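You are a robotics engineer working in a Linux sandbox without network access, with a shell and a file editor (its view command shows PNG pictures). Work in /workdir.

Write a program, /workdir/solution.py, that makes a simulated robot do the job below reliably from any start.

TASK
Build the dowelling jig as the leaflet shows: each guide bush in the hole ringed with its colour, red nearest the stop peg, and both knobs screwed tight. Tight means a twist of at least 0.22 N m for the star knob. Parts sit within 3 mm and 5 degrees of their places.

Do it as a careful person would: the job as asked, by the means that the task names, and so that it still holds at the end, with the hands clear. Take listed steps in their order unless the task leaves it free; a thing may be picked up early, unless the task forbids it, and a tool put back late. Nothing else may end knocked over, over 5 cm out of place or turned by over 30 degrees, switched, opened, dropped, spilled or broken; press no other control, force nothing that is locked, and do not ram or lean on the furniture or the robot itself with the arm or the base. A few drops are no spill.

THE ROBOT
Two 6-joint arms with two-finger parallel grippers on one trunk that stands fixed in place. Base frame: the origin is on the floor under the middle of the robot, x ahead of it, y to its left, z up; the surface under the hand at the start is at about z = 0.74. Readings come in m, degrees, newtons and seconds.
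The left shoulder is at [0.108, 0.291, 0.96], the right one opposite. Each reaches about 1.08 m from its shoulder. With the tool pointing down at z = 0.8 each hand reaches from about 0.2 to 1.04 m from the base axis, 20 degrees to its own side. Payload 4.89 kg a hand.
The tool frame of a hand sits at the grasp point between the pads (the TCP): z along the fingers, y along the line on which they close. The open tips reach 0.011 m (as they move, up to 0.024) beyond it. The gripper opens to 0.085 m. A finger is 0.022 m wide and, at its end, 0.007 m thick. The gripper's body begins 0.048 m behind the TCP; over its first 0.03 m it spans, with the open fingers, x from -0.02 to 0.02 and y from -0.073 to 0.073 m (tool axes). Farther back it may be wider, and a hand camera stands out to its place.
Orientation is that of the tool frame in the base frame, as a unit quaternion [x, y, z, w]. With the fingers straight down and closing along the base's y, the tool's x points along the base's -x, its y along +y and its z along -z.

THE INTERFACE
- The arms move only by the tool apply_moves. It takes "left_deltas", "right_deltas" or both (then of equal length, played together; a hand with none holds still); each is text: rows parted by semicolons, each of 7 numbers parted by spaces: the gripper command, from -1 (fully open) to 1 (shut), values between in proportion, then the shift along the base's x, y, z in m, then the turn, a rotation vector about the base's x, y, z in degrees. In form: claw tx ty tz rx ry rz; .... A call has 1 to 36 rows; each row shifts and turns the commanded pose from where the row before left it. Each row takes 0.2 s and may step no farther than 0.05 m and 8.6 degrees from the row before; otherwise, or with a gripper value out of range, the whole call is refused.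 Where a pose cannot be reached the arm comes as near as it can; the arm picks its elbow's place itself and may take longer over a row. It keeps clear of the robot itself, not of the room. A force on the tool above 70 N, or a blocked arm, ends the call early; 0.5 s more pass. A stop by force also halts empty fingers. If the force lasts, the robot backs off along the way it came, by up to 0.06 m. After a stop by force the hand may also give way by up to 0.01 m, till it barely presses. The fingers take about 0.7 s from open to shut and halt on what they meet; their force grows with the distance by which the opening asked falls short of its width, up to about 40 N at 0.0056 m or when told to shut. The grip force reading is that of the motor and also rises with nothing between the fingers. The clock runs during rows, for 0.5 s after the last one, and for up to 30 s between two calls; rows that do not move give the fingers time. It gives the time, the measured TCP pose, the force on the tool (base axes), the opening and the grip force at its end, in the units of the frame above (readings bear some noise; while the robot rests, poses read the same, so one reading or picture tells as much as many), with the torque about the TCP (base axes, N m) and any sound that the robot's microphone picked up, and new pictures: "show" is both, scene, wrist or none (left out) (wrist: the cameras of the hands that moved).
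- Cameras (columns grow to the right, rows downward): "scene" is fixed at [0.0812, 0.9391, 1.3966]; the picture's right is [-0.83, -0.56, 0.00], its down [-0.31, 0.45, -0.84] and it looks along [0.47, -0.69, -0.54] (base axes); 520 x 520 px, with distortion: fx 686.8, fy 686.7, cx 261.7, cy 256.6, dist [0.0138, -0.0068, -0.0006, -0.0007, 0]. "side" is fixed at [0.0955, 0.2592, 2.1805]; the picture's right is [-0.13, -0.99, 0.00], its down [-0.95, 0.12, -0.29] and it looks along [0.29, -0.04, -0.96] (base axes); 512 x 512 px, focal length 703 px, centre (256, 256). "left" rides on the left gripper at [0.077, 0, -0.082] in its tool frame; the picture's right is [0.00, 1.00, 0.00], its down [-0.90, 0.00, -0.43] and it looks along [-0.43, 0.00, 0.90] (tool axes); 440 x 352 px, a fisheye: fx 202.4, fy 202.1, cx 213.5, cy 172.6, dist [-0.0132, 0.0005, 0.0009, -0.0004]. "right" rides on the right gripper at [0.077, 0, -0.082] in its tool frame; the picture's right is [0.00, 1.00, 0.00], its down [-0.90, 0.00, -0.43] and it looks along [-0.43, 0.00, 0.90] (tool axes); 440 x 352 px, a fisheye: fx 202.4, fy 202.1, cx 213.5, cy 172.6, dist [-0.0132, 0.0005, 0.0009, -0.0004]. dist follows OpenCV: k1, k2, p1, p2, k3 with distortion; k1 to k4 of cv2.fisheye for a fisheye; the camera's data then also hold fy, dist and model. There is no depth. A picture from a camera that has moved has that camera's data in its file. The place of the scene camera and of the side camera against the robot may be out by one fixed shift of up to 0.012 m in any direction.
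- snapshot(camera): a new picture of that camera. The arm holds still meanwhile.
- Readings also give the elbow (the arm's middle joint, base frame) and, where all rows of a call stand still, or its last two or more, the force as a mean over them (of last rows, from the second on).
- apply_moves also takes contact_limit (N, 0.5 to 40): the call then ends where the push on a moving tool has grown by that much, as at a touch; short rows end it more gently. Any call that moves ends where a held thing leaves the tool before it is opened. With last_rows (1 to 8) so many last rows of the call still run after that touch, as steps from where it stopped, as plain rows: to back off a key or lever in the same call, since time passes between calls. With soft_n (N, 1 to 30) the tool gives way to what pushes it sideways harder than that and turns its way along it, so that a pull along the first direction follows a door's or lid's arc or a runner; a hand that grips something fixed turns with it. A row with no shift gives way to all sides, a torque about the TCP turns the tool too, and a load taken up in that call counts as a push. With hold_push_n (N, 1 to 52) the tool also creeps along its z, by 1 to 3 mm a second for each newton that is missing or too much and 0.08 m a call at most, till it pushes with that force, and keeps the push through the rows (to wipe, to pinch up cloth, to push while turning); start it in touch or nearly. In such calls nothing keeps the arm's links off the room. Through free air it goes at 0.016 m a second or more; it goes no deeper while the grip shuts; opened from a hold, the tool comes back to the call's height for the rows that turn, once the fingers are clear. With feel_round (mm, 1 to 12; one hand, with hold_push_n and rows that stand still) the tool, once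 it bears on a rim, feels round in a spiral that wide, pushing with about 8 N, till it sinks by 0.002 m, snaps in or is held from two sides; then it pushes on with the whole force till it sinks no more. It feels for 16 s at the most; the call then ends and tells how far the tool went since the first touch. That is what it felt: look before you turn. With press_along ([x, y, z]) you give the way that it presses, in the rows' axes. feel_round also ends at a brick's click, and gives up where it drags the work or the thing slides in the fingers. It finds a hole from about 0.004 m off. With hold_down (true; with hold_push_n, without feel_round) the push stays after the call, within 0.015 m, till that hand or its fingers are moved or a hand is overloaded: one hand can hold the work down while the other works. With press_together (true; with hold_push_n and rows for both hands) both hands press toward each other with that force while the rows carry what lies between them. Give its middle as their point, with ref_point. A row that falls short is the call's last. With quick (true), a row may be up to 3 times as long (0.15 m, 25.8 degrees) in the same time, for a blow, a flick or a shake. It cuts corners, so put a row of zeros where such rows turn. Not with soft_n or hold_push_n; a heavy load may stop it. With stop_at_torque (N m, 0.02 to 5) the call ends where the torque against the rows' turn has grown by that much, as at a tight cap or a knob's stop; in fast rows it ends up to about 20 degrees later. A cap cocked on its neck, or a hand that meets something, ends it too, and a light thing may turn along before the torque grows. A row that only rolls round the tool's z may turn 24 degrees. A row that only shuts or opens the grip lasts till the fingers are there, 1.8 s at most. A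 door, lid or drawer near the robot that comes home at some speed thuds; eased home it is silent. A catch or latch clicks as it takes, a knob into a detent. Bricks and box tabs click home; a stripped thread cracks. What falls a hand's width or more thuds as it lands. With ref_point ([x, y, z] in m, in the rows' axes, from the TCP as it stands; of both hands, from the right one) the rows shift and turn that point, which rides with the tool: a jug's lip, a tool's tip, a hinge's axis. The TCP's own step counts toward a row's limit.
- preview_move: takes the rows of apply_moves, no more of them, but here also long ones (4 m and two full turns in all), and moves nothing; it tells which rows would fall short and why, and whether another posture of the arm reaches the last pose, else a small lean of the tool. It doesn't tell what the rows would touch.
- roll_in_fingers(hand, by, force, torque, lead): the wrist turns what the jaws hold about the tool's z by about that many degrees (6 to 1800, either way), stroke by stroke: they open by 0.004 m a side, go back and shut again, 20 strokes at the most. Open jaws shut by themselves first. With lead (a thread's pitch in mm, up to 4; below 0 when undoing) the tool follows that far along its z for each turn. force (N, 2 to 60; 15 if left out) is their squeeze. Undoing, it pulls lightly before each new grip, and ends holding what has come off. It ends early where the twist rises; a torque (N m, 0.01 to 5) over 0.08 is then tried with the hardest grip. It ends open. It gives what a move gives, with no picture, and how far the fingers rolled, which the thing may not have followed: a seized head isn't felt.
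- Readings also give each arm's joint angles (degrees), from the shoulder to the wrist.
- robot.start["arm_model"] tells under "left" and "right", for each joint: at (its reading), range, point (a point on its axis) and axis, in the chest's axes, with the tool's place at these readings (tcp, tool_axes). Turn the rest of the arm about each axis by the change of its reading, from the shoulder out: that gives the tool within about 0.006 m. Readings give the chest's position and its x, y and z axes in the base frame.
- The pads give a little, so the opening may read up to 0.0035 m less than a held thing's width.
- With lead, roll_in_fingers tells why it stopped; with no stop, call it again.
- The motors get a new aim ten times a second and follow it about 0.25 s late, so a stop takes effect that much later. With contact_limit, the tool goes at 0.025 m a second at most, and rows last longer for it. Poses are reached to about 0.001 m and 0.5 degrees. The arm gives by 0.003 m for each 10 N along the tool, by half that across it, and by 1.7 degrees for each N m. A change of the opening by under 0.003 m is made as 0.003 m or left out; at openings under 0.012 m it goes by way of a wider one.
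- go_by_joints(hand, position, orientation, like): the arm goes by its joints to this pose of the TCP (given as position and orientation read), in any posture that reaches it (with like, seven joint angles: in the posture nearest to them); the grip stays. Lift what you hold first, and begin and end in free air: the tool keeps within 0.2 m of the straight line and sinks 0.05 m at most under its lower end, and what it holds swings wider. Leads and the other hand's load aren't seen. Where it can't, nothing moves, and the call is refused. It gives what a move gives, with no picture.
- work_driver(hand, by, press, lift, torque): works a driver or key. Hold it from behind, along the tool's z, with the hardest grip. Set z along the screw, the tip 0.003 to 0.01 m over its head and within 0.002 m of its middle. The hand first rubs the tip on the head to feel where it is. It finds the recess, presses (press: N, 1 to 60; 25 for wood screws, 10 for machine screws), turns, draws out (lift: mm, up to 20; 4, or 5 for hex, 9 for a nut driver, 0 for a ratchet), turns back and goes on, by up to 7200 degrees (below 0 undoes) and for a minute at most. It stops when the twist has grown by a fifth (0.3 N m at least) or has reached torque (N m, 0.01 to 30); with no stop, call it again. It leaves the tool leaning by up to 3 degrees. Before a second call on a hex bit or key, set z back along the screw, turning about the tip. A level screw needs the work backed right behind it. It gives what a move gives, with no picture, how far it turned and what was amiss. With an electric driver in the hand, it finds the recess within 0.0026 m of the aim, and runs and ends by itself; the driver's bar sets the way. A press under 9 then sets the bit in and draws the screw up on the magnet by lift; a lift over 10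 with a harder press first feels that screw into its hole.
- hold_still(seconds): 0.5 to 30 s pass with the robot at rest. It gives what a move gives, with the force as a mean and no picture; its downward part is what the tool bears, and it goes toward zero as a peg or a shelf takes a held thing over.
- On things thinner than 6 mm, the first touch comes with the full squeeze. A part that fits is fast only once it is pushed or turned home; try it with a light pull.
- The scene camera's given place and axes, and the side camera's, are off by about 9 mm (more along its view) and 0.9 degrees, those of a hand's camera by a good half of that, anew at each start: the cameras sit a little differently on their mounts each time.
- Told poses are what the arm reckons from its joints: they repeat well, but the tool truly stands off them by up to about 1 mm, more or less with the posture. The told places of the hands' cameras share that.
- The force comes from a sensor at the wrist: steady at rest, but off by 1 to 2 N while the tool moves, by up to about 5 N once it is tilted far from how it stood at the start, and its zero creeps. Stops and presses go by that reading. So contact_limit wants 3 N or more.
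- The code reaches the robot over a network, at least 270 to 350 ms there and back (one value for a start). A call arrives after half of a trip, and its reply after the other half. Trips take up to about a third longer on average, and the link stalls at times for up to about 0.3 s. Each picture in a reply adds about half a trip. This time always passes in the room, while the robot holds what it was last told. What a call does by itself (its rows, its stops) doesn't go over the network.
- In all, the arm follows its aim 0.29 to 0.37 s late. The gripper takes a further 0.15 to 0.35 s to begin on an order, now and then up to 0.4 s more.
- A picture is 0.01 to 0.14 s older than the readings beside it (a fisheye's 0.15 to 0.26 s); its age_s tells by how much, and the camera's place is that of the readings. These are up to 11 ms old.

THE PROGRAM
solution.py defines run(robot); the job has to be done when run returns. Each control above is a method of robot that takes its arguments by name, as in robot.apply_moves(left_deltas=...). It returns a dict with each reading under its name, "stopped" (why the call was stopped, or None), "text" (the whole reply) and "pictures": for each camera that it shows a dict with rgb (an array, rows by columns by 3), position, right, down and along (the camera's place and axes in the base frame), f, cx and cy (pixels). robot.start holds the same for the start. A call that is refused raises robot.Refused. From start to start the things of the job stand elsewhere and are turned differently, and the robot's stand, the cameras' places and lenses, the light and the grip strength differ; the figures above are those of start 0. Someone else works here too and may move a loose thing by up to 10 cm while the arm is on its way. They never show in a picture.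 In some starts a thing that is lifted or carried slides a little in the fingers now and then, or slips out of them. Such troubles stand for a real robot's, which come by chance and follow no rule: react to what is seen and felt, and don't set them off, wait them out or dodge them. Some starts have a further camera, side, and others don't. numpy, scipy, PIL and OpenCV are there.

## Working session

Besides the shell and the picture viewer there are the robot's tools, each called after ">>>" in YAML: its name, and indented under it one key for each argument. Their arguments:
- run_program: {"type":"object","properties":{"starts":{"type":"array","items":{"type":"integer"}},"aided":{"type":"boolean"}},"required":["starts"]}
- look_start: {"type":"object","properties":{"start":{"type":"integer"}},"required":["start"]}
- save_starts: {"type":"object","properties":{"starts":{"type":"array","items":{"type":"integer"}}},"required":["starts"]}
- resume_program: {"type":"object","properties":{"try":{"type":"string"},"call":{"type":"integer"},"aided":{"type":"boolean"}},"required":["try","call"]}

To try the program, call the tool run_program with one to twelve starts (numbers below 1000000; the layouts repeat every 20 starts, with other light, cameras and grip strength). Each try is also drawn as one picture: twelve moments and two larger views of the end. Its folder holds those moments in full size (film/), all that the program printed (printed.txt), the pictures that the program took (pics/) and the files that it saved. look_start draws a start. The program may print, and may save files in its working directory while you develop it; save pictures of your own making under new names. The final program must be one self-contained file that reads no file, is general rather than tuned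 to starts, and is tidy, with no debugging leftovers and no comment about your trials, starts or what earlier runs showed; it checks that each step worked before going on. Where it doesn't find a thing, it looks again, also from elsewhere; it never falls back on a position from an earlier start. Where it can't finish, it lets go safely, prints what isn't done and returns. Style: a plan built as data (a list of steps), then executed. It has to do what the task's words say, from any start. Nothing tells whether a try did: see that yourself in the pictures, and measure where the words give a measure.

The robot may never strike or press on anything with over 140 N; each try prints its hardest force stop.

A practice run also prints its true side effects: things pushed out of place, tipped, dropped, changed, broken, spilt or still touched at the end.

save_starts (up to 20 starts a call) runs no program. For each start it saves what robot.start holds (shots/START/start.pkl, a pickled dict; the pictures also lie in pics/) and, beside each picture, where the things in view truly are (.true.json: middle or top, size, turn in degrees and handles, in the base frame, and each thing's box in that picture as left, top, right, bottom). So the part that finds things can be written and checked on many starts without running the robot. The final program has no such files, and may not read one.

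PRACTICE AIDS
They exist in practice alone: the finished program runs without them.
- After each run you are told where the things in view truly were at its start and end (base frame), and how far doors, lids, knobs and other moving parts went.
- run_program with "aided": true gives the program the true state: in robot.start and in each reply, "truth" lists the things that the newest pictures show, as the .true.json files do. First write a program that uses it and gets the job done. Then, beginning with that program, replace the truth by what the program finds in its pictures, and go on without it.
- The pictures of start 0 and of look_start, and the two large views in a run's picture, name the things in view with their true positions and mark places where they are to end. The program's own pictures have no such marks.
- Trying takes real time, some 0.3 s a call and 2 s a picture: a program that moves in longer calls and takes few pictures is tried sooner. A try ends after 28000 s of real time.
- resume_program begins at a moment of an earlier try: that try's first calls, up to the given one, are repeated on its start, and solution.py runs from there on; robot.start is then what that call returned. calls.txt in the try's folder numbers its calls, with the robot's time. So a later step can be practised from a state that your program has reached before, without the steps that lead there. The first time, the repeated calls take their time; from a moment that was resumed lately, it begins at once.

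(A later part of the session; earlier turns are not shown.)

```bash
cd /workdir; cat src/40_finding.py src/50_arms.py
```

```text
# ---------------------------------------------------------------- finding things on the table

class Chart(Picture):
    """Views merged into one picture from above, which is sharp at one height."""
    BOUNDS, STEP = (0.14, 1.14, -0.72, 0.72), 2 * MM

    def __init__(self, views, z):
        super().__init__()
        self.grid = ground_grid(self.BOUNDS, self.STEP, z)
        total, weight = np.zeros(self.grid.shape), np.zeros(self.grid.shape[:2])
        for view in views:
            near = np.linalg.norm(self.grid - view.eye, axis=-1) < 0.7
            pixels, rays = view.project(self.grid[near]), self.grid[near] - view.eye
            trust = (rays[:, 2] / (rays ** 2).sum(1)) ** 4 * (sample(view.clear, pixels) > 0.99)
            total[near] += trust[:, None] * sample(view.logs, pixels)
            weight[near] += trust
        self.seen = weight > 0
        self.logs = (total / (weight[..., None] + 1e-9)).astype(np.float32)

    def project(self, points):
        return (points[..., :2] - self.grid[0, 0, :2])[..., ::-1] / self.STEP

    def area(self, points, margin=0.0):
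        """The cells within a margin of the points' convex hull."""
        hull = cv2.convexHull(np.round(self.project(points)).astype(np.int32))
        mask = cv2.fillConvexPoly(np.zeros(self.seen.shape, np.uint8), hull, 1)
        return cv2.polylines(mask, [hull], True, 1, int(2 * margin / self.STEP) + 1) > 0

    def patch_heat(self, paint, corners, yaw):
        """How much a patch of this paint and outline would stand out from its surroundings, at each cell."""
        rim = max(5, int(np.ptp(corners, axis=0).min() / self.STEP / 4))
        half = int(np.linalg.norm(corners, axis=1).max() / self.STEP) + rim + 1
        cells = (corners @ turn(Z, yaw)[:2, :2].T)[:, ::-1] / self.STEP + half
        inside = cv2.fillPoly(np.zeros((2 * half + 1,) * 2, np.float32), [np.round(cells).astype(np.int32)], 1)
        around = cv2.dilate(inside, disc(rim)) - inside
        return cv2.filter2D(self.signal(paint), -1, inside / inside.sum() - around / around.sum())

    def ring_heat(self, paint, corners):
        """How much of a round border of this paint shows about each cell, less what straight edges account for."""
        cells, spokes = self.project(self.grid), corners[::2, ::-1] / self.STEP
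        heat = blur(np.mean([self.border_match(paint, cells + 0.65 * spoke, None, cells + spoke + 2 * unit(spoke))
                             for spoke in spokes], axis=0), 0.7)
        ends = np.round(15 * unit(circle(1)[:14])).astype(int)
        lines = [cv2.line(np.zeros((31, 31), np.uint8), 15 - end, 15 + end, 1) for end in ends]
        return heat - np.max([cv2.morphologyEx(heat, cv2.MORPH_OPEN, line) for line in lines], axis=0)

    def peaks(self, paint, corners, yaws, allowed, count):
        """The poses at which an outline fits best; a round one has no yaws."""
        heats = [self.patch_heat(paint, corners, yaw) for yaw in yaws] or [self.ring_heat(paint, corners)]
        heat, best = np.max(heats, axis=0) * allowed, np.argmax(heats, axis=0)
        poses = []
        while len(poses) < count and heat.max() > 0.08:
            cell = np.unravel_index(heat.argmax(), heat.shape)
            poses.append(flat_pose(*self.grid[cell], yaws[best[cell]] if yaws else 0))
            heat[self.area(carry(poses[-1], np.c_[corners, np.zeros(len(corners))]), 8 * MM)] = 0
        return poses


def table_top(views):
    """The corners of the table."""
    chart = Chart(views, TABLE)
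    bare = cv2.morphologyEx((chart.signal('table') * chart.seen > 0.6).astype(np.uint8), cv2.MORPH_OPEN, disc(4))
    _, labels, stats, _ = cv2.connectedComponentsWithStats(bare)
    points = chart.grid[labels == 1 + stats[1:, cv2.CC_STAT_AREA].argmax()]
    return cv2.boxPoints(cv2.minAreaRect(points[:, :2].astype(np.float32)))


def best_views(views, point, blockers, count):
    """The nearest views that show a point."""
    def shows(view):
        hidden = any(solid.crossed(carry(invert(other.pose), view.eye), carry(invert(other.pose), point[None]), 0, 0.9)[0]
                     for other in blockers for solid in other.kind.solids)
        return sample(view.clear, view.project(point[None]))[0] > 0.99 and not hidden
    return sorted(filter(shows, views), key=lambda view: np.linalg.norm(view.eye - point))[:count]


def fit_leaflet(pose, views):
    views = best_views(views, pose[:3, 3], [], 6)
    fit = refine(LEAFLET, pose, views, [], (20, 20, 0.1, 3, 0.1, 4), turn(Z, yaw_of(pose))[:3, :3], reaches=(8, 6, 4, 3))
    return Thing(LEAFLET, fit.pose, edge_match(LEAFLET, fit.pose, views, [], np.zeros((1, 3)), width=3)[0])


def find_leaflet(views):
    chart = Chart(views, TABLE)
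    feet = chart.peaks('paper', rectangle(-210, 210, 0, 40), range(-140, -39, 4), chart.seen, 6)
    fits = [fit_leaflet(foot @ turn(X, LEAFLET_SLOPE), views) for foot in feet]
    print('  leaflets', np.array([f.match for f in fits]))  # DEV
    return max((fit for fit in fits if fit.match > LEAFLET.least_match), key=lambda fit: fit.match, default=None)


def resting_poses(kind, spot, tilt):
    """The poses in which a part may rest on a spot, tilted so about its x axis."""
    if kind.long:
        yaws = [yaw_of(spot) + end + skew for end in (0, 180)[:1 + (kind.period == 360 or tilt == 90)] for skew in (-3, -1, 1, 3)]
    else:
        yaws = np.arange(0, 360, 20) if tilt % 180 else np.arange(0, max(kind.period, 1), 6)
    tipped = Thing(kind, turn(X, tilt))
    resting = shift(*-tipped.middle[:2], -tipped.cloud()[:, 2].min()) @ tipped.pose
    return [flat_pose(*spot[:3, 3], yaw) @ resting for yaw in yaws]


def identify(kind, spot, views, blockers):
    """The pose near a spot that fits a kind of part best. A short part seldom leans, a long one may."""
    views = best_views(views, spot[:3, 3] + kind.deck * Z, blockers, 4)
    resting, leaning = (4, 4, 0.1, 0.2, 0.2, 6), (4, 4, 3, 5, 5, 6)
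    fits = []
    for tilt in kind.tilts:
        for guess in slide_search(kind, resting_poses(kind, spot, tilt), views, blockers, (16 if kind.long else 8) * MM)[:2]:
            for freedom, doubt in [(leaning, 0)] if kind.long else [(resting, 0), (leaning, 0.12)]:
                fit = refine(kind, guess.pose, views, blockers, freedom)
                afloat = fit.cloud()[:, 2].min() - spot[2, 3]
                fit.match -= doubt + 0.04 * (tilt == 90) + 0.2 * ramp(abs(afloat), 3 * MM, 12 * MM) * (afloat < 0 or not kind.long)
                fit.match *= not fit.clashes(blockers)
                fits.append(fit)
    return max(fits, key=lambda fit: fit.match)


def settled(thing, level):
    """The thing set square and down on a level, where it is that nearly."""
    kind, pose = thing.kind, thing.pose
    for tilt in kind.tilts:
        upright = pose @ turn(X, -tilt)
        propped = kind.long and abs(pose[2, 0]) > 1.5 * DEG
        if lean_of(upright) < 13 and not propped or not kind.width:
            pose = flat_pose(*thing.middle, yaw_of(upright)) @ turn(X, tilt) @ shift(*-kind.middle)
            afloat = (Thing(kind, pose).cloud()[:, 2].min() if tilt else pose[2, 3]) - level
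            return Thing(kind, shift(z=-afloat * (afloat < 3 * MM)) @ pose, thing.match)
    return thing


def follow(thing, views, blockers, rise=0.1, tip=0.05):
    """The thing as new views show it, within a centimetre of where it was. It may have risen (mm) and tipped (degrees)."""
    kind, middle = thing.kind, thing.middle
    skews = (-2, 0, 2) if kind.long else np.arange(0, max(kind.period, 1), 6)
    poses = [shift(*middle) @ turn(Z, skew) @ shift(*-middle) @ thing.pose for skew in skews]
    guess = slide_search(kind, poses, views, blockers, 10 * MM)[0]
    return refine(kind, guess.pose, views, blockers, (3, 3, rise, tip, tip, 3), reaches=(3, 2, 1.5, 1.5))


def free_area(chart, table, known):
    """The cells of the table that are not behind the leaflet or taken up by a part."""
    area = chart.area(table, 4 * MM)
    for other in known:
        if other.kind is LEAFLET:
            area &= ~chart.area(np.r_[other.cloud(), other.cloud() + X], 0.01)
        elif other.kind.width:
            area &= ~chart.area(other.cloud())
    return area


def bulk(values):
    """The span of the values, without thin tails."""
    density = (np.abs(values[:, None] - values[::5]) < 3).sum(1)
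    dense = values[density > 0.4 * density.max()]
    return dense.min(), dense.max()


def find_racks(views, table, known):
    """The pale blocks on the table that are none of the known things."""
    chart = Chart(views, TABLE + RACK_HEIGHT * MM)
    pale = (np.maximum(chart.signal('pale'), chart.signal('paper')) > 0.5) & free_area(chart, table, known)
    blocks = cv2.morphologyEx(pale.astype(np.uint8), cv2.MORPH_CLOSE, disc(2))
    for contour in cv2.findContours(blocks, cv2.RETR_LIST, cv2.CHAIN_APPROX_NONE)[0]:
        if len(contour) < 150:
            cv2.fillPoly(blocks, [contour], 1)
    count, labels = cv2.connectedComponents(cv2.morphologyEx(blocks, cv2.MORPH_OPEN, disc(6)))
    racks = []
    for points in (chart.grid[labels == label] for label in range(1, count)):
        x, y, _ = points.mean(0)
        along = np.linalg.eigh(np.cov(points[:, :2].T))[1][:, 1]
        pose = flat_pose(x, y, TABLE, np.arctan2(along[1], along[0]) / DEG)
        spans = [bulk(values) for values in carry(invert(pose), points).T[:2] / MM]
        if np.ptp(spans[0]) > 45 and cv2.pointPolygonTest(table, (x, y), True) > 0.035:
            racks.append(Thing(Kind('rack', 'pale', [Prism(rectangle(*spans[0], *spans[1]), 0, RACK_HEIGHT)]), pose))
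    return racks


def search(kind, views, table, known, count, support=None):
    """The likeliest places of a kind of part, on the table or on a support, clear of the things known; the best first."""
    top = kind.solids[0]
    level = support.pose[2, 3] + support.kind.deck if support else TABLE + kind.perch
    chart = Chart(views, level + top.z - 3 * MM)
    allowed = free_area(chart, table, [other for other in known if not support or other.cloud()[:, 2].max() > level + MM])
    if support:
        allowed &= chart.area(support.cloud())
    elif kind.perch:
        allowed &= np.any([chart.area(other.cloud(), 0.03) for other in known if other.kind.name == 'rack'], axis=0)
    if kind.long:
        spots = [at_height(spot, level) for spot in chart.peaks(kind.paint, top.corners, range(0, 180, 4), allowed, count + 4)]
    else:
        glances = [slide_search(kind, [at_height(spot, level)], best_views(views, spot[:3, 3], known, 4), known, 6 * MM)[0]
                   for spot in chart.peaks(kind.paint, top.corners, [], allowed, 30)]
        glances = [glance for glance in glances if not glance.clashes(known)]
        spots = [glance.pose for glance in sorted(glances, key=lambda glance: -glance.match)[:count + 5]]
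    found = []
    for fit in sorted((identify(kind, spot, views, known) for spot in spots), key=lambda fit: -fit.match):
        free = sample(allowed.astype(np.float32), chart.project(fit.middle[None]))[0] > 0.5
        if free and not fit.clashes(known + found):
            found.append(settled(fit, level))
    return found


# ---------------------------------------------------------------- moving the arms

DOWN = turn(Y, 180)
FULL_OPENING, SPARE = 0.085, 10 * MM


class Trouble(Exception):
    """Something did not go as it should."""


class Misfit(Trouble):
    """The part in the hand does not go into its place."""


class Misheld(Trouble):
    """The part in the hand has shifted too far to be put in."""


class Lost(Trouble):
    """A part is not where it was thought to be."""

    def __init__(self, thing, how):
        super().__init__(f'the {thing.kind.name} {how}')
        self.thing = thing


def hand_pose(x, y, z, yaw=0, pitch=0):
    """The fingers down, or pitched forward; at yaw 0 the camera is on the robot's side."""
    return flat_pose(x, y, z, yaw) @ turn(Y, -pitch) @ DOWN


def as_text(rows):
    return '; '.join(' '.join(f'{value:.5f}' for value in row) for row in rows)


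class Arm:
    def __init__(self, rig, side, sign):
        self.rig, self.side, self.sign = rig, side, sign
        self.shoulder = np.array([0.108, sign * 0.291])
        self.parked = hand_pose(0.40, sign * 0.48, 1.0)
        self.asked_opening = FULL_OPENING
        self.mount = np.zeros(6)
        self.load, self.load_width = None, 0.0

    def read(self, name):
        return self.rig.reading[f'{self.side}_{name}']

    @property
    def pose(self):
        return make_pose(self.read('position'), Rotation.from_quat(self.read('orientation')).as_matrix())

    @property
    def opening(self):
        return self.read('grip_width')

    @property
    def other(self):
        return self.rig.right if self is self.rig.left else self.rig.left

    @property
    def held(self):
        """The load, which is kept in the tool's frame, in the robot's."""
        return Thing(self.load.kind, self.pose @ self.load.pose)

    def view(self):
        view = View(self.rig.reading['pictures'][self.side], self.pose, self.opening, self.mount, self.rig.table)
        view.held = [self.held] if self.load else []
        return view

    def heading(self, pose):
        """The direction from the shoulder to a pose, and the wrist's roll there."""
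        ahead, aside = pose[:2, 3] - self.shoulder
        bearing = np.arctan2(aside, ahead) / DEG
        _, _, sine, cosine = Rotation.from_matrix((pose @ DOWN)[:3, :3]).as_quat()
        return bearing, wrap(2 * np.arctan2(sine, cosine) / DEG - bearing)

    def line(self, start, end, stride=0.04):
        """Poses, a row apart, on a straight way that keeps the wrist's roll off its stop."""
        yaws = [sum(self.heading(pose)) for pose in (start, end)]
        tilts = [Rotation.from_matrix((pose @ DOWN @ turn(Z, -yaw))[:3, :3]).as_rotvec(degrees=True)
                 for pose, yaw in zip((start, end), yaws)]
        turning = abs(yaws[1] - yaws[0]) + np.linalg.norm(tilts[1] - tilts[0])
        count = int(max(distance(start, end) / stride, turning / 8.3)) + 1
        ends = np.array([np.r_[pose[:3, 3], tilt, yaw] for pose, tilt, yaw in zip((start, end), tilts, yaws)])
        return [shift(*mix[:3]) @ turn(mix[3:6], 1) @ turn(Z, mix[6]) @ DOWN for mix in np.linspace(*ends, count + 1)[1:]]

    def way(self, waypoints, stride=0.04):
        return [pose for start, end in zip([self.pose] + waypoints, waypoints) for pose in self.line(start, end, stride)]

    def rows(self, poses, count):
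        """The rows that lead through the poses, made up to a count with rows that stand still."""
        claw = 1 - 2 * self.asked_opening / FULL_OPENING
        steps = [[claw, *(b[:3, 3] - a[:3, 3]), *turn_between(a, b)] for a, b in zip([self.pose] + poses, poses)]
        return steps + [[claw] + [0] * 6] * (count - len(steps))

    def reaches(self, waypoints):
        poses = self.way(waypoints)
        rows = self.rows(poses[::-(len(poses) // Rig.MOST_ROWS + 1)][::-1], 0)
        return 'every row is in reach' in self.rig.robot.preview_move(**{f'{self.side}_deltas': as_text(rows)})['text']

    def go(self, *waypoints, stride=0.04, **options):
        return self.rig.move({self: self.way(list(waypoints), stride)}, **options)

    def look(self, *waypoints, **options):
        self.go(*waypoints, rest=3, show='wrist', **options)
        return self.view()

    def set_opening(self, opening):
        self.asked_opening = min(opening, FULL_OPENING)
        self.go(rest=5)

    def grip(self, load, width):
        """Shuts the fingers, and tells whether they hold something of this width."""
        self.set_opening(0)
        print('  grip', self.opening, self.read('grasp_force'))  # DEV
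        if -4 * MM < self.opening - width < 3 * MM:
            self.load, self.load_width = load, self.opening
        else:
            self.set_opening(max(self.opening, width) + SPARE)
        return bool(self.load)

    def release(self):
        self.load = None
        self.set_opening(self.load_width + SPARE)


class Rig:
    """The robot, its latest readings, and the corners of the table before it."""
    MOST_ROWS = 36

    def __init__(self, robot):
        self.robot, self.reading, self.table = robot, robot.start, None
        self.arms = self.left, self.right = Arm(self, 'left', 1), Arm(self, 'right', -1)

    @property
    def holder(self):
        return next((arm for arm in self.arms if arm.load), None)

    def call(self, control, **arguments):
        self.reading = getattr(self.robot, control)(**arguments)
        for arm in self.arms:
            if arm.load and arm.opening < arm.load_width - 5 * MM:
                dropped, arm.load = arm.held, None
                print('  DROP', self.reading['stopped'], dropped.middle / MM)  # DEV
                raise Lost(dropped, 'slipped out of the fingers')
        return self.reading

    def move(self, ways, rest=1, show='none', **options):
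        """Plays each arm's poses. Tells whether it was stopped, which only a move with options may be."""
        count = max(map(len, ways.values())) + rest
        rows = {arm: arm.rows(poses, count) for arm, poses in ways.items()}
        for first in range(0, count, self.MOST_ROWS):
            last = first + self.MOST_ROWS
            deltas = {f'{arm.side}_deltas': as_text(rows[arm][first:last]) for arm in rows}
            stop = self.call('apply_moves', show=show if last >= count else 'none', **deltas, **options)['stopped']
            if stop and not options:
                raise Trouble(f'a move was stopped: {stop}')
            if stop:
                return True
        return False
```

```bash
cd /workdir; cat src/60_bench.py
```

```text
# ---------------------------------------------------------------- keeping track of the bench

TRAVEL_Z = 0.94
LEAFLET_LOOKS = [(0.50, 0.17, 1.04, 0, 35), (0.48, 0.32, 1.02, -20, 35), (0.46, 0.17, 0.98, 15, 45)]
SURVEY = [(0.42, 0.16, 0.95, 0), (0.42, 0.42, 0.95, 0), (0.55, 0.32, 0.88, 100), (0.60, 0.32, 0.88, 0),
          (0.55, 0.32, 0.88, -100), (0.60, 0.14, 0.95, 0), (0.78, 0.14, 0.95, 0), (0.80, 0.42, 0.95, 0)]
SECOND_SURVEY = [(0.66, 0.46, 0.92, 50), (0.36, 0.36, 0.92, 100), (0.36, 0.20, 0.92, -60), (0.68, 0.22, 0.92, -60)]
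FINDING_ORDER = [BASE, BAR, FENCE, RED, YELLOW, BLUE, WASHER, SPACER, KNOB, PEG]
CLEAR_LEAD, MOST_MISFIT = 0.15, 0.6


def gap_to(tool, opening, cloud):
    """The distance from a hand to the nearest of some points; below 0 where one lies inside it."""
    points = carry(invert(tool), cloud[np.linalg.norm(cloud - tool[:3, 3], axis=1) < 0.25])
    boxes = hand_boxes(opening)
    beyond = np.maximum(boxes[:, :1] - points, points - boxes[:, 1:])
    return np.min(np.linalg.norm(beyond.clip(0), axis=-1) + beyond.max(-1).clip(None, 0), initial=0.1)


class Bench:
    """What stands on the table and where, and the ways over it."""

    def __init__(self, rig):
        self.rig = rig
        self.leaflet = self.base = None
        self.racks, self.loose, self.fitted = [], [], []
        self.failed_grips = []

    def things(self, but=None):
        return [thing for thing in [self.leaflet, self.base] + self.racks + self.loose + self.fitted
                if thing and thing is not but]

    def arm_for(self, point):
        return self.rig.left if point[1] > 0 else self.rig.right

    def cramped(self, arm, pose, margin):
        """Whether the hand or its load would come within a margin of the leaflet or of the wall behind it."""
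        load = carry(pose, arm.load.cloud()[::5] if arm.load else np.zeros((1, 3)))
        farthest = max(pose[0, 3] + max(0.085, 0.115 * pose[0, 0]), load[:, 0].max())
        return (farthest + margin > self.leaflet.pose[0, 3] + WALL_BEHIND_LEAFLET or self.leaflet.contains(load, margin)
                or gap_to(pose, arm.asked_opening, self.leaflet.cloud()[::3]) < margin)

    def drawn_back(self, arm, pose):
        """The pose, drawn back toward the robot until it has room."""
        while any(self.cramped(arm, shift(x=-back) @ pose, 0.035) for back in (0, 0.1, 0.2)) and pose[0, 3] > 0.35:
            pose = shift(x=-0.02) @ pose
        return pose

    def route(self, arm, goal):
        """Waypoints up, across and down to a pose, round the leaflet where need be."""
        ends = [at_height(pose, max(pose[2, 3], TRAVEL_Z)) for pose in (arm.pose, goal)]
        for limit in (1.2, 0.7, 0.62, 0.54, 0.46):
            across = [shift(x=min(0, limit - pose[0, 3])) @ pose for pose in ends]
            if not any(self.cramped(arm, pose, 0.02) for pose in arm.line(*across)[:-1]):
                break
        waypoints = [arm.pose]
        for pose in (ends[0], *across, ends[1], goal):
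            if distance(pose, waypoints[-1]) > 0.1 * MM or np.abs(turn_between(pose, waypoints[-1])).max() > 0.01:
                waypoints.append(pose)
        return waypoints[1:]

    def park(self, arm):
        if distance(arm.pose, arm.parked) > 0.01:
            arm.go(*self.route(arm, arm.parked))

    def look_from(self, arm, pose):
        self.park(arm.other)
        return arm.look(*self.route(arm, pose))

    def look_with_both(self, x, y, z, yaw, pitch=0):
        poses = {arm: hand_pose(x, arm.sign * y, z, arm.sign * yaw, pitch) for arm in self.rig.arms}
        if self.leaflet:
            poses = {arm: self.drawn_back(arm, pose) for arm, pose in poses.items()}
        self.rig.move({arm: arm.way([pose]) for arm, pose in poses.items()}, rest=3, show='wrist')
        return [arm.view() for arm in self.rig.arms]

    def look_closely(self, point, z, yaws=(-50, 50), arm=None):
        """Views of a point from different sides."""
        arm = arm or self.arm_for(point)
        poses = [hand_pose(*point[:2], z, yaw) @ shift(x=-0.02) for yaw in yaws]
        if arm.heading(arm.pose)[1] > 0:
            poses.reverse()
        return [self.look_from(arm, self.drawn_back(arm, pose)) for pose in poses]

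    def candidates(self, kind, count, views, anywhere):
        """Where a kind of part may be: as parts are laid out, or anywhere, which takes in the tops of other things."""
        places = [(kind, None)]
        if anywhere:
            flat = FLAT_WASHER if kind.perch else kind
            decks = [self.base] + self.racks + [thing for thing in self.fitted + self.loose if thing.kind is BAR]
            places += [(flat, deck) for deck in decks + [None] * (flat is not kind)]
        fits = [fit for sought, deck in places for fit in search(sought, views, self.rig.table, self.things(), count, deck)]
        return sorted(fits, key=lambda fit: -fit.match)

    def find(self, kind, count, views, anywhere=False):
        """Up to so many parts of a kind. Doubtful places get a closer look, which is added to the views."""
        fits = self.candidates(kind, count, views, anywhere)
        weakest = fits[count - 1].match if len(fits) >= count else 0
        rivals = [fit for fit in fits[:count + 2] if fit.match > max(weakest - CLEAR_LEAD, kind.least_match / 2)]
        print(kind.name, [(round(float(f.match), 2), f.middle / MM, round(lean_of(f.pose))) for f in rivals])  # DEV
        unsure = len(rivals) > count or weakest < kind.least_match
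        doubtful = [fit for fit in rivals if unsure and fit.match < weakest + CLEAR_LEAD or anywhere or lean_of(fit.pose) > 20]
        if doubtful:
            for fit in doubtful:
                views += self.look_closely(fit.middle, max(0.87, fit.middle[2] + 0.1), (-75, 75))
            fits = self.candidates(kind, count, views, anywhere)
            print('  again', [(round(float(f.match), 2), f.middle / MM, round(lean_of(f.pose))) for f in fits[:count + 1]])  # DEV
        return [fit for fit in fits[:count] if fit.match > kind.least_match]

    def find_all(self, kind, count, views, anywhere=False):
        for stations in ([], SECOND_SURVEY):
            for station in stations:
                views += self.look_from_both(*station)
            found = self.find(kind, count, views, anywhere)
            if len(found) == count:
                return found
        raise Trouble(f'no {kind.name} is to be seen')

    def look_from_both(self, *station):
        for arm in self.rig.arms:
            if arm.sign * arm.pose[1, 3] < 0.13 or arm.pose[2, 3] < 0.91:
                self.park(arm)
        return self.look_with_both(*station)

    def sight_leaflet(self):
        """Looks ahead until the leaflet is seen, and gives the pair of views that show it."""
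        for station in LEAFLET_LOOKS:
            pair = self.look_with_both(*station)
            self.leaflet = find_leaflet(pair)
            if self.leaflet:
                return pair
        raise Trouble('no leaflet is to be seen')

    def line_up_cameras(self):
        """Looks the table over until its pattern tells how the hand cameras sit, and gives the pairs of views."""
        pairs = []
        for stations in (SURVEY, SECOND_SURVEY):
            pairs += [self.look_with_both(*station) for station in stations]
            (self.rig.left.mount, self.rig.right.mount), misfits = zip(*map(calibrate, zip(*pairs)))
            print('misfits', misfits)  # DEV
            if max(misfits) < MOST_MISFIT:
                return pairs
        raise Trouble('the cameras could not be lined up')

    def survey(self, kinds):
        """Finds the leaflet, the table, the base, the racks and these parts."""
        views = []
        for pair in [self.sight_leaflet()] + self.line_up_cameras():
            for arm, view in zip(self.rig.arms, pair):
                view.remount(arm.mount)
                views.append(view)
        self.leaflet = fit_leaflet(self.leaflet.pose, views)
        self.rig.table = np.minimum(table_top(views), (self.leaflet.pose[0, 3] + WALL_BEHIND_LEAFLET - 0.11, np.inf)).astype(np.float32)
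        print('leaflet', self.leaflet.match, self.leaflet.pose[:3, 3], self.rig.table.ravel())  # DEV
        for view in views:
            view.refer_to(self.rig.table)
        self.base, = self.find_all(BASE, 1, views)
        for kind in FINDING_ORDER[1:]:
            if kind is WASHER:
                blocks = find_racks(views, self.rig.table, self.things())
                self.racks = [block for block in blocks if block.middle[0] < self.leaflet.pose[0, 3] + 0.05]
            self.loose += self.find_all(kind, kinds.count(kind), views)

    def find_again(self, thing):
        """Looks for a lost thing: nearby, on the studs, then all over the table."""
        self.loose = [other for other in self.loose if other is not thing]
        kind = WASHER if thing.kind is FLAT_WASHER else thing.kind
        views = self.look_closely(thing.middle, 0.96)
        found = [fit for fit in self.find(kind, 1, views, anywhere=True) if fit.match > kind.least_match + CLEAR_LEAD / 2]
        if not found and self.base.contains(thing.pose[:3, 3], MM):
            views += self.look_closely(thing.middle, 0.92, (-75, 75))
            fits = [follow(Thing(kind, shift(z=z * MM) @ thing.pose), views, self.things(), rise=3, tip=2) for z in range(0, 25, 6)]
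            found = [fit for fit in sorted(fits, key=lambda fit: -fit.match)[:1] if fit.match > kind.least_match]
        if not found:
            views += [view for x, y, _, yaw in SURVEY for view in self.look_from_both(x, y, 0.95, yaw)]
            found = self.find_all(kind, 1, views, anywhere=True)
        self.loose += found

    def jig(self):
        """The base with what has been fitted to it, as one thing."""
        parts = [Thing(part.kind, invert(self.base.pose) @ part.pose) for part in self.fitted]
        return Thing(replace(BASE, parts=parts), self.base.pose)

    def move_jig(self, motion):
        for thing in [self.base] + self.fitted:
            thing.pose = motion @ thing.pose

    def sight_jig(self, views, blockers=()):
        """Follows the jig, and tells whether it was seen. A faint sighting counts only if it shows no change."""
        jig = self.jig()
        seen = follow(jig, views, [self.leaflet, *self.racks, *self.loose, *blockers])
        moved = np.linalg.norm(seen.cloud() - jig.cloud(), axis=1).max()
        print(f'  jig {seen.match:.2f}', (seen.middle - jig.middle)[:2] / MM, round(wrap(yaw_of(seen.pose) - yaw_of(jig.pose)), 2))  # DEV
        if seen.match < (0.2 if moved < 2.5 * MM else 0.4):
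            return False
        self.move_jig(seen.pose @ invert(jig.pose))
        return True

    def find_jig(self, arm):
        """Looks for the jig from high up and from three sides."""
        jig = self.jig()
        views = self.look_closely(jig.middle, 1.0, (-60, 0, 60), arm)
        known = [self.leaflet] + self.racks + self.loose
        fits = [follow(jig, views, known)] + search(jig.kind, views, self.rig.table, known, 1)
        seen = max(fits, key=lambda fit: fit.match)
        print(f'  find_jig {seen.match:.2f}', (seen.middle - jig.middle)[:2] / MM, round(wrap(yaw_of(seen.pose) - yaw_of(jig.pose)), 2))  # DEV
        if seen.match < 0.25:
            raise Trouble('the jig is not to be seen')
        self.move_jig(seen.pose @ invert(jig.pose))
```

```bash
cd /workdir; cat src/70_steps.py src/80_plan.py
```

```text
# ---------------------------------------------------------------- picking up

MEETING = (0.48, 0.0, 0.93)
TIPPED = 60


@dataclass(eq=False)
class Hold:
    """The tool's pose in a part's frame, what the fingers span there, and a cost for being second best."""
    pose: np.ndarray
    width: float
    cost: float = 0.0


def hold_at(spot, width, depth=0.0, cost=0.0):
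    """The hold that comes down a spot's z axis until the finger tips are so deep."""
    return Hold(spot @ shift(z=tip_reach(width) - depth) @ DOWN, width, cost)


def top_holds(kind, tips):
    """The holds from which a part can be put in place, with the finger tips at this height of it."""
    if kind.long:
        return [hold_at(turn(Z, end) @ shift(-offset * MM, 0, tips), kind.width, cost=0.02 * rank)
                for rank, offset in enumerate((25, 35, 12, -10)) for end in (0, 180)]
    spans = {yaw: max(kind.width, np.ptp(kind.solids[0].corners @ turn(Z, yaw)[:2, 1]))
             for yaw in range(0, 360, kind.period // 2 or 15)}
    return [hold_at(turn(Z, yaw) @ shift(z=tips), span, cost=(span - kind.width) / (3 * MM)) for yaw, span in spans.items()]


def stem_length(kind):
    return min(kind.solids[-1].z, SHANK * MM)


def tipped_holds(part):
    """The holds on a part that lies on its side or top which leave room for the other hand."""
    kind, lying = part.kind, lean_of(part.pose) < 135
    facing = turn(X, -90 if lying else 180)
    if kind.long:
        width = kind.deck - SHANK * MM if lying else kind.width
        return [hold_at(shift(x * MM, 0, kind.middle[2]) @ facing @ turn(Z, yaw), width, depth * MM, 0.4 * (abs(x) > 45) + 0.3 * (depth < 9))
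                for x in (-97, -45, 45, 97) for yaw in (0, 180) for depth in (9, 1)[not lying:]]
    spot = shift(z=stem_length(kind) - (13 if lying else 2) * MM) @ facing
    return [hold_at(spot @ turn(Z, yaw), 2 * kind.solids[-1].corners.max(), (kind.width / 2 - 3 * MM) * lying)
            for yaw in range(-90, 270, 180 if lying else 30)]


def crowding(tool, opening, things):
    """A cost that grows steeply as the hand comes near to things, or would meet the table."""
    gaps = np.array([gap_to(tool, opening, thing.cloud()) - 0.012 * (thing.kind is LEAFLET) for thing in things])
    lowest = tool[2, 3] + (hand_boxes(opening) * tool[2, :3]).min(1).sum(1).min()
    return np.exp(-gaps / (4 * MM)).sum() + max(TABLE - lowest, 0) / MM


def awkwardness(arm, tool):
    """A cost for the wrist's roll and for reaching over to the other arm's side."""
    roll, across = abs(arm.heading(tool)[1]), -arm.sign * tool[1, 3]
    return 0.05 * (roll / 180) ** 2 + 0.5 * max(across, 0) + 100 * (roll > 163) + 100 * (across > 0.28)


def cheapest(options):
    return min(options, key=lambda option: option[0])


def best_seat(bench, step, arm, hold):
    """Of the part's right poses on the jig, the one that suits this arm and hold best, after its cost."""
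    options = []
    for yaw in range(0, 360, step.kind.period if step.kind.long else 15):
        seat = bench.base.pose @ step.seat @ turn(Z, yaw)
        tool = shift(z=step.short) @ seat @ hold
        options.append((crowding(tool, step.kind.width + SPARE, bench.things()) + awkwardness(arm, tool), seat))
    return cheapest(options)


def best_meeting(giver, kind, hold):
    """How to hand over a part so held: the cost, the part's pose in the air, and the other hand's hold on it.

    Hands that face each other meet higher up and aslant, which keeps both wrists bent.
    """
    angle = lean_of(hold @ DOWN)
    place = shift(*MEETING) @ flat_pose(0, 0, 0.12 * (angle > 135), 25 * giver.sign * (angle > 135))
    taking, facing = (place @ turn(X, sign * giver.sign * angle / 2) @ DOWN for sign in (1, -1))
    options = []
    for top in top_holds(kind, max(kind.grip_z, stem_length(kind) + MM)):
        giving = taking @ invert(top.pose) @ hold
        askew = 1 - giving[:3, 2] @ facing[:3, 2]
        apart = abs(top.pose[0, 3] - hold[0, 3]) if kind.long else 0.07
        roll = abs(giver.heading(giving)[1])
        cost = 200 * askew + (roll / 180) ** 2 + 20 * abs(apart - 0.07) + 100 * (roll > 135 or apart < 0.06)
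        options.append((cost + top.cost, taking @ invert(top.pose), top))
    return cheapest(options)


def choose_hold(bench, step, part):
    """The arm, hold and opening, within reach, that keep farthest from everything else, now and later."""
    kind, tipped = part.kind, lean_of(part.pose) > TIPPED
    foot = np.r_[part.middle[:2], part.cloud()[:, 2].min()]
    around = [thing for thing in bench.things(but=part) if not thing.contains(foot, 2 * MM + kind.perch)]
    options = []
    for hold in tipped_holds(part) if tipped else top_holds(kind, kind.grip_z):
        tool = part.pose @ hold.pose
        now, opening = cheapest([(crowding(tool, hold.width + spare, around) + 0.15 * (spare < SPARE), hold.width + spare)
                                 for spare in (SPARE, SPARE / 2)])
        now += sum(distance(tool, failed) < 5 * MM and np.linalg.norm(turn_between(tool, failed)) < 40 for failed in bench.failed_grips)
        for arm in bench.rig.arms:
            if tipped:
                later = best_meeting(arm, kind, hold.pose)[0]
            else:
                later = best_seat(bench, step, arm, hold.pose)[0] if kind.long else 0
            options.append((hold.cost + now + awkwardness(arm, tool) + 10 * bench.cramped(arm, tool, 0) + later, arm, hold, opening))
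    for cost, arm, hold, opening in sorted(options, key=lambda option: option[0]):
        print(f'  hold cost {cost:.2f}', arm.side, round(arm.heading(part.pose @ hold.pose)[1]), hold.pose[:3, 3] / MM, round(opening / MM))  # DEV
        bench.park(arm.other)
        if arm.reaches(bench.route(arm, shift(x=-0.005, z=-0.005) @ part.pose @ hold.pose)):
            return arm, hold, opening
    raise Lost(part, 'is out of reach')


def nearest_twin(thing, pose):
    """Of the poses in which a thing looks the same, the one nearest to a pose."""
    skew = yaw_of(invert(pose) @ thing.pose)
    return thing.pose @ turn(Z, (wrap(skew, thing.kind.period) if thing.kind.period else 0) - skew)


def take_hold(bench, step):
    """Comes down on a part for a step, looking twice on the way, and grips it."""
    seat = carry(bench.base.pose, step.seat[:3, 3])
    parts = [thing for thing in bench.loose if thing.kind.name == step.kind.name]
    part = min(parts, key=lambda thing: np.linalg.norm(thing.middle - seat))
    arm, hold, arm.asked_opening = choose_hold(bench, step, part)
    clear = part.cloud()[:, 2].max() + 5 * MM - carry(part.pose @ hold.pose, tip_reach(hold.width) * Z)[2]
    for look, back in ((partial(bench.look_from, arm), clear + 0.05), (arm.look, clear)):
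        seen = follow(part, [look(part.pose @ hold.pose @ shift(z=-back))], bench.things(but=part))
        print(f'  seen {seen.match:.2f}', (seen.middle - part.middle)[:2] / MM, round(lean_of(seen.pose)))  # DEV
        if seen.match < part.kind.least_match * (0.6 if np.linalg.norm(seen.middle - part.middle) < 2 * MM else 1):
            raise Lost(part, 'is not where it was')
        part.pose = nearest_twin(seen, part.pose)
    tool = part.pose @ hold.pose
    arm.go(tool, stride=0.004, contact_limit=5)
    note('at', (invert(tool) @ arm.pose)[:3, 3] / MM, arm.rig.reading['stopped'])  # DEV
    miss = carry(invert(arm.pose), tool[:3, 3])
    if np.linalg.norm(miss) > 3 * MM or not arm.grip(Thing(part.kind, shift(*miss * (1, 0, 1)) @ invert(hold.pose)), hold.width):
        bench.failed_grips.append(tool)
        raise Lost(part, 'could not be gripped')
    bench.loose.remove(part)


def lift(arm):
    part = arm.held
    if arm.go(shift(z=0.02) @ arm.pose, stride=0.005, rest=0, contact_limit=8):
        arm.release()
        raise Lost(part, 'does not come free')


def sight_load(arm, view):
    """Measures how the part lies in the fingers, and tells how well it showed. A short one slides only along them."""
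    kind, axes = arm.load.kind, view.tool[:3, :3]
    view.held = []
    guess = slide_search(kind, [arm.held.pose], [view], [], 7 * MM, directions=[axes[:, 0 if kind.long else 2]])[0]
    freedom, reaches = ((2, 0.4, 1.5, 0.3, 3, 1), (5, 3, 2, 1.5)) if kind.long else ((0.5, 0.4, 2.5, 0.3, 0.5, 3), (2, 1.5, 1.5))
    seen = refine(kind, guess.pose, [view], [], freedom, axes, reaches)
    load = Thing(kind, invert(view.tool) @ seen.pose)
    print(f'  load {seen.match:.2f}', (load.middle - arm.load.middle) / MM, turn_between(arm.load.pose, load.pose), arm.opening)  # DEV
    if seen.match > kind.least_match:
        arm.load = load
    view.held = [arm.held]
    return seen.match


def hand_over(bench, giver):
    """Passes a tipped part to the other hand, which takes it from its top."""
    taker, kind = giver.other, giver.load.kind
    _, in_air, top = best_meeting(giver, kind, invert(giver.load.pose))
    sight_load(giver, bench.look_from(giver, in_air @ invert(giver.load.pose)))
    taking = giver.held.pose @ top.pose
    taker.asked_opening = top.width + SPARE
    taker.go(*bench.route(taker, taking @ shift(z=-0.1)), taking @ shift(z=-0.04), show='wrist')  # DEV show
    taker.go(taking, stride=0.004, contact_limit=5, show='both')  # DEV show
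    note('meet', (invert(taking) @ taker.pose)[:3, 3] / MM, turn_between(taking, taker.pose), bench.rig.reading['stopped'], giver.read('joint angles'), taker.read('joint angles'))  # DEV
    taken = distance(taker.pose, taking) < 3 * MM and taker.grip(Thing(kind, invert(top.pose)), top.width)
    if taken:
        giver.release()
    empty = giver if taken else taker
    empty.go(empty.pose @ shift(z=-0.1), stride=0.02)
    if not taken:
        raise Misheld(f'the {kind.name} could not be handed over')


# ---------------------------------------------------------------- putting in place

KNOB_TORQUE, THREAD_PITCH = 0.35, 1.25
MOST_SLIDE, SEAT_TOLERANCE, LEAST_LOAD_MATCH = 9 * MM, 3 * MM, 0.33


def line_up(bench, step, arm):
    """Sights the part and the jig, brings the part just over its place, and tells its pose there."""
    on_base = invert(bench.base.pose) @ best_seat(bench, step, arm, invert(arm.load.pose))[1]
    hover = bench.base.pose @ shift(y=-on_base[1, 3]) @ on_base @ invert(arm.load.pose)
    views = [bench.look_from(arm, at_height(hover, TRAVEL_Z))]
    first_match = sight_load(arm, views[0])
    if not bench.sight_jig(views):
        bench.find_jig(arm)
        views = []
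    views.append(bench.look_from(arm, shift(z=step.entry + 0.015) @ bench.base.pose @ on_base @ invert(arm.load.pose)))
    last_match = sight_load(arm, views[-1])
    if last_match < min(LEAST_LOAD_MATCH, 0.7 * first_match) or max(first_match, last_match) < LEAST_LOAD_MATCH:
        raise Misheld(f'the {step.name} has shifted in the fingers')
    if not bench.sight_jig(views):
        raise Trouble('the jig is not where it was')
    seat = bench.base.pose @ on_base
    arm.go(shift(z=step.entry + 4 * MM) @ seat @ invert(arm.load.pose), stride=0.01, rest=2)
    return seat


def height_over(arm, seat):
    return arm.held.pose[2, 3] - seat[2, 3]


def note(*words):  # DEV
    print('  ' + ' '.join(str(word)[:70] for word in words))  # DEV


def report(arm, seat, what):  # DEV
    off = invert(seat) @ arm.pose @ arm.load.pose  # DEV
    print(f'  {what}', off[:3, 3] / MM, turn_between(np.eye(4), off), arm.read('force'), arm.read('wrist_torque')[2], arm.opening, [l[:14] + l[44:80] for l in arm.rig.reading['text'].split('\n') if not l.startswith(('left', 'right', 't:', 'chest', 'truth'))])  # DEV


def lower(step, arm, seat):
    """Lowers the part toward its seat for as long as it gets on, and tells how high over it it is then."""
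    goal, before = step.short or -1.5 * MM, np.inf
    while goal + MM < height_over(arm, seat) < before - MM:
        before = height_over(arm, seat)
        arm.go(shift(z=goal - before) @ arm.pose, stride=0.003, contact_limit=6)
        report(arm, seat, 'lowered')  # DEV
    return height_over(arm, seat)


def enter(step, arm, seat):
    """Lowers the part into its hole or over its stud, feeling for the way if it meets the rim."""
    if lower(step, arm, seat) > step.entry - 4 * MM:
        arm.go(rest=3, hold_push_n=10, feel_round=4)
        report(arm, seat, 'felt')  # DEV
        found = 'held from two sides' in arm.rig.reading['text']
        if lower(step, arm, seat) > step.entry - (0 if found else 4 * MM):
            raise Misfit(f'the {step.name} does not go in')


def press_home(step, arm, seat):
    enter(step, arm, seat)
    for force in (12, 28):
        arm.go(rest=10, hold_push_n=force)
        report(arm, seat, 'pushed')  # DEV
        if height_over(arm, seat) < 1.5 * MM:
            break
    if height_over(arm, seat) > MOST_SLIDE:
        raise Misfit(f'the {step.name} does not go home')
    arm.release()


def slip_on(step, arm, seat):
    enter(step, arm, seat)
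    arm.release()


def tighten(arm):
    """Rolls a knob in the fingers until it is tight."""
    for _ in range(4):
        text = arm.rig.call('roll_in_fingers', hand=arm.side, by=1800, force=15, torque=KNOB_TORQUE, lead=THREAD_PITCH)['text']
        note('rolled', arm.pose[:3, 3] / MM, [l for l in text.split('\n') if not l.startswith(('left', 'right', 't:', 'chest', 'truth'))][-1:], text.split('rolled')[1][:7])  # DEV
        arm.asked_opening = arm.opening
        if 'torque asked for' in text or 'nothing' in text:
            break
    return 'torque asked for' in text


def screw_tight(step, arm, seat):
    if height_over(arm, seat) > step.entry - 4 * MM:
        enter(step, arm, seat)
    arm.load = None
    if not tighten(arm):
        raise Lost(Thing(step.kind, seat), 'does not come tight')


def check_seated(bench, step, arm):
    """Looks from two sides whether the part sits in its place, and from two more before it judges that it does not."""
    part = Thing(step.kind, bench.base.pose @ step.seat)
    for z, yaws in ((0.92, (-50, 50)), (0.9, (-100, 0, 100))):
        views = bench.look_closely(part.middle, z, yaws, arm)
        if not bench.sight_jig(views, [part]):
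            bench.find_jig(arm)
        part.pose = bench.base.pose @ step.seat
        seen = follow(part, views, bench.things(), rise=3, tip=0.5)
        ends = [part.kind.middle + x * part.kind.long * X for x in (-0.1, 0.1)]
        off = np.linalg.norm(carry(seen.pose, ends) - carry(part.pose, ends), axis=1).max()
        print(f'  placed {seen.match:.2f}', (invert(part.pose) @ seen.pose)[:3, 3] / MM, f'{off / MM:.1f}')  # DEV
        if seen.match > 0.22 and off < SEAT_TOLERANCE:
            spin = yaw_of(invert(part.pose) @ seen.pose) if part.kind is KNOB else 0
            return bench.fitted.append(Thing(part.kind, part.pose @ turn(Z, spin)))
    raise Lost(part, 'does not sit in its place')


def put_away(bench, arm):
    """Sets what the hand holds down on the nearest free piece of the table, and gives it as it was let go."""
    upright = flat_pose(0, 0, 0, 90) @ DOWN
    drop = TABLE - carry(upright, arm.load.cloud())[:, 2].min()
    options = []
    for spot in ground_grid((0.42, 0.72, -0.45, 0.46), 0.03, max(drop, TABLE + tip_reach(arm.opening) + MM)).reshape(-1, 3):
        tool = shift(*spot) @ upright
        taken = any(thing.contains(carry(tool, arm.load.cloud()[::3]), 0.02) for thing in bench.things())
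        options.append((100 * taken + crowding(tool, arm.opening + SPARE, bench.things()) + awkwardness(arm, tool)
                        + distance(tool, arm.pose), tool))
    tool = cheapest(options)[1]
    bench.park(arm.other)
    arm.go(*bench.route(arm, shift(z=0.02) @ tool))
    arm.go(tool, stride=0.003, contact_limit=5)
    arm.go(rest=8, hold_push_n=5)
    part = arm.held
    arm.release()
    return part


# ---------------------------------------------------------------- the plan

ATTEMPTS = 9


@dataclass(eq=False)
class Step:
    """A part, its seat on the base, and how it is put there.

    entry: how far over its seat the part first meets its hole or stud.
    short: how far over its seat it is let go, where the fingers cannot follow it down.
    """
    name: str
    kind: Kind
    action: callable
    seat: np.ndarray
    entry: float
    short: float = 0.0


def in_hole(kind, x, y, z):
    return Step(kind.name, kind, press_home, shift(x * MM, y * MM, (z - SHANK) * MM), SHANK * MM)


def on_stud(name, kind, action, x, z, short=0):
    return Step(name, kind, action, shift(x * MM, STUD_Y * MM, z * MM), (STUD_TOP - z) * MM, short * MM)


BAR_Z = BASE_TOP + SPACER_HEIGHT
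BAR_TOP = BAR_Z + BAR_HEIGHT
STUDS = {'first': -STUD_X, 'second': STUD_X}

PLAN = [
    in_hole(PEG, PEG_X, PEG_Y, BASE_TOP),
    in_hole(FENCE, 0, FENCE_Y, BASE_TOP),
    *(on_stud(f'{which} spacer', SPACER, slip_on, x, BASE_TOP, short=4) for which, x in STUDS.items()),
    on_stud('guide bar', BAR, press_home, 0, BAR_Z),
    *(in_hole(kind, RINGS[kind.paint][0], STUD_Y, BAR_TOP) for kind in (RED, YELLOW, BLUE)),
    *(on_stud(f'{which} washer', WASHER, slip_on, x, BAR_TOP, short=7) for which, x in STUDS.items()),
    *(on_stud(f'{which} knob', KNOB, screw_tight, x, BAR_TOP + WASHER_HEIGHT) for which, x in STUDS.items()),
]


def put_in(bench, step):
    """Takes a step's part, or goes on with it if it is in a hand, and puts it in its place. Tells which arm did."""
    rig = bench.rig
    if not rig.holder:
        take_hold(bench, step)
        seat = bench.base.pose @ step.seat
        if step.kind is KNOB and distance(rig.holder.held.pose, seat) < step.entry - 4 * MM:
            arm = rig.holder
            screw_tight(step, arm, seat)
            return arm
        lift(rig.holder)
    if lean_of(DOWN @ rig.holder.load.pose) > TIPPED:
        hand_over(bench, rig.holder)
    arm = rig.holder
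    step.action(step, arm, line_up(bench, step, arm))
    return arm


def carry_out(bench, step):
    """Does a step and checks it. A lost part is looked for; one that is held badly or twice fails to go in is gripped anew."""
    lost, placed_by, misfits = None, None, 0
    for _ in range(ATTEMPTS):
        try:
            if misfits >= 2:
                lost, misfits = put_away(bench, bench.rig.holder), 0
            if lost:
                bench.find_again(lost)
                lost = None
            placed_by = placed_by or put_in(bench, step)
            return check_seated(bench, step, placed_by)
        except Trouble as trouble:
            print(f'Trouble: {trouble}.')
            misfits += {Misfit: 1, Misheld: 2}.get(type(trouble), 0)
            if isinstance(trouble, Lost):
                lost, placed_by, misfits = trouble.thing, None, 0
    raise Trouble(f'the {step.name} could not be fitted')


def run(robot):
    bench, to_do = Bench(Rig(robot)), list(PLAN)
    try:
        bench.survey([step.kind for step in PLAN])
        while to_do:
            print(to_do[0].name.upper(), len(robot.log), bench.rig.reading['t'])  # DEV
            carry_out(bench, to_do[0])
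            to_do.pop(0)
    except (Trouble, robot.Refused) as trouble:
        print(f'Stopped, as {trouble}.')
    try:
        while bench.rig.holder:
            put_away(bench, bench.rig.holder)
        for arm in bench.rig.arms:
            bench.park(arm)
    except (Trouble, robot.Refused) as trouble:
        print(f'The hands could not be cleared, as {trouble}.')
    print('Not done: ' + ', '.join(step.name for step in to_do) if to_do else 'The jig is built.')
```

>>> run_program:
  starts: [127,128]
  aided: true

```text
start 127: the program ran to its end; ended at 1068 s after 261 calls; force stops 0; side effects: none; picture: runs/015_start127/film.png
truly, at the start (base frame, m): black jig base middle [0.687, 0.114, 0.787], turned 93.0 degrees; stop peg middle [0.556, 0.231, 0.758], turned 22.0 degrees; cherry fence middle [0.471, 0.124, 0.759], turned 30.0 degrees; red guide bush middle [0.485, 0.436, 0.753], turned -84.0 degrees; yellow guide bush middle [0.717, 0.443, 0.753], turned -53.0 degrees; blue guide bush middle [0.541, -0.005, 0.753], turned -18.0 degrees; maple guide bar middle [0.683, 0.372, 0.749], turned -7.0 degrees; walnut spacer middle [0.528, -0.337, 0.757], turned 26.0 degrees; wide washer middle [0.47, -0.173, 0.763], turned -90.0 degrees; walnut spacer middle [0.632, -0.076, 0.757], turned -33.0 degrees; wide washer middle [0.47, -0.237, 0.763], turned -90.0 degrees; star knob middle [0.407, -0.022, 0.751], turned 124.0 degrees; star knob middle [0.562, -0.132, 0.751], turned -66.0 degrees; dowelling jig leaflet middle [0.9, 0.073, 0.873], turned -88.0 degrees
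truly, at the end (base frame, m): black jig base middle [0.687, 0.114, 0.787], turned 93.0 degrees; stop peg middle [0.511, 0.21, 0.758], turned 123.0 degrees; cherry fence middle [0.471, 0.124, 0.759], turned 30.0 degrees; red guide bush middle [0.54, -0.241, 0.753], turned 57.0 degrees; yellow guide bush middle [0.717, 0.443, 0.753], turned -53.0 degrees; blue guide bush middle [0.535, 0.09, 0.753], turned -97.0 degrees; maple guide bar middle [0.683, 0.372, 0.749], turned -7.0 degrees; walnut spacer middle [0.528, -0.337, 0.757], turned 26.0 degrees; wide washer middle [0.54, -0.121, 0.741], turned -128.0 degrees; walnut spacer middle [0.479, 0.359, 0.757], turned -99.0 degrees; wide washer middle [0.47, -0.237, 0.763], turned -90.0 degrees; star knob middle [0.407, -0.022, 0.751], turned 124.0 degrees; star knob middle [0.57, -0.181, 0.751], turned -90.0 degrees; dowelling jig leaflet middle [0.9, 0.073, 0.873], turned -88.0 degrees
Trouble: the washer could not be gripped. | done

start 128: the program ran to its end; ended at 893 s after 233 calls; force stops 0; side effects: dowel washer is still touched; picture: runs/015_start128/film.png
truly, at the start (base frame, m): black jig base middle [0.609, 0.102, 0.787], turned -14.0 degrees; stop peg middle [0.715, 0.229, 0.758], turned 178.0 degrees; cherry fence middle [0.365, 0.105, 0.759], turned -84.0 degrees; red guide bush middle [0.675, -0.048, 0.753], turned 52.0 degrees; yellow guide bush middle [0.581, 0.335, 0.753], turned 145.0 degrees; blue guide bush middle [0.517, 0.374, 0.753], turned 48.0 degrees; maple guide bar middle [0.698, 0.452, 0.749], turned 70.0 degrees; walnut spacer middle [0.549, -0.107, 0.757], turned -32.0 degrees; wide washer middle [0.47, -0.173, 0.763], turned -90.0 degrees;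 walnut spacer middle [0.634, -0.135, 0.757], turned 93.0 degrees; wide washer middle [0.47, -0.237, 0.763], turned -90.0 degrees; star knob middle [0.434, -0.106, 0.751], turned -23.0 degrees; star knob middle [0.48, -0.356, 0.751], turned -94.0 degrees; dowelling jig leaflet middle [0.906, -0.008, 0.873], turned -86.0 degrees
truly, at the end (base frame, m): black jig base middle [0.609, 0.102, 0.787], turned -14.0 degrees; stop peg middle [0.511, -0.091, 0.758], turned 100.0 degrees; cherry fence middle [0.365, 0.105, 0.759], turned -84.0 degrees; red guide bush middle [0.598, 0.21, 0.753], turned -163.0 degrees; yellow guide bush middle [0.581, 0.335, 0.753], turned 145.0 degrees; blue guide bush middle [0.541, -0.272, 0.753], turned 63.0 degrees; maple guide bar middle [0.698, 0.452, 0.749], turned 70.0 degrees; walnut spacer middle [0.54, -0.149, 0.757], turned 88.0 degrees; wide washer middle [0.651, -0.383, 0.742], turned -163.0 degrees; walnut spacer middle [0.634, -0.135, 0.757], turned 93.0 degrees; wide washer middle [0.47, -0.237, 0.763], turned -90.0 degrees; star knob middle [0.57, -0.208, 0.751], turned -59.0 degrees; star knob middle [0.48, -0.356, 0.751], turned -94.0 degrees
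Trouble: (outer) a move was stopped: stopped in row 3 (right hand): the held thing left the tool; the commanded pose is now the measured one. | done
```

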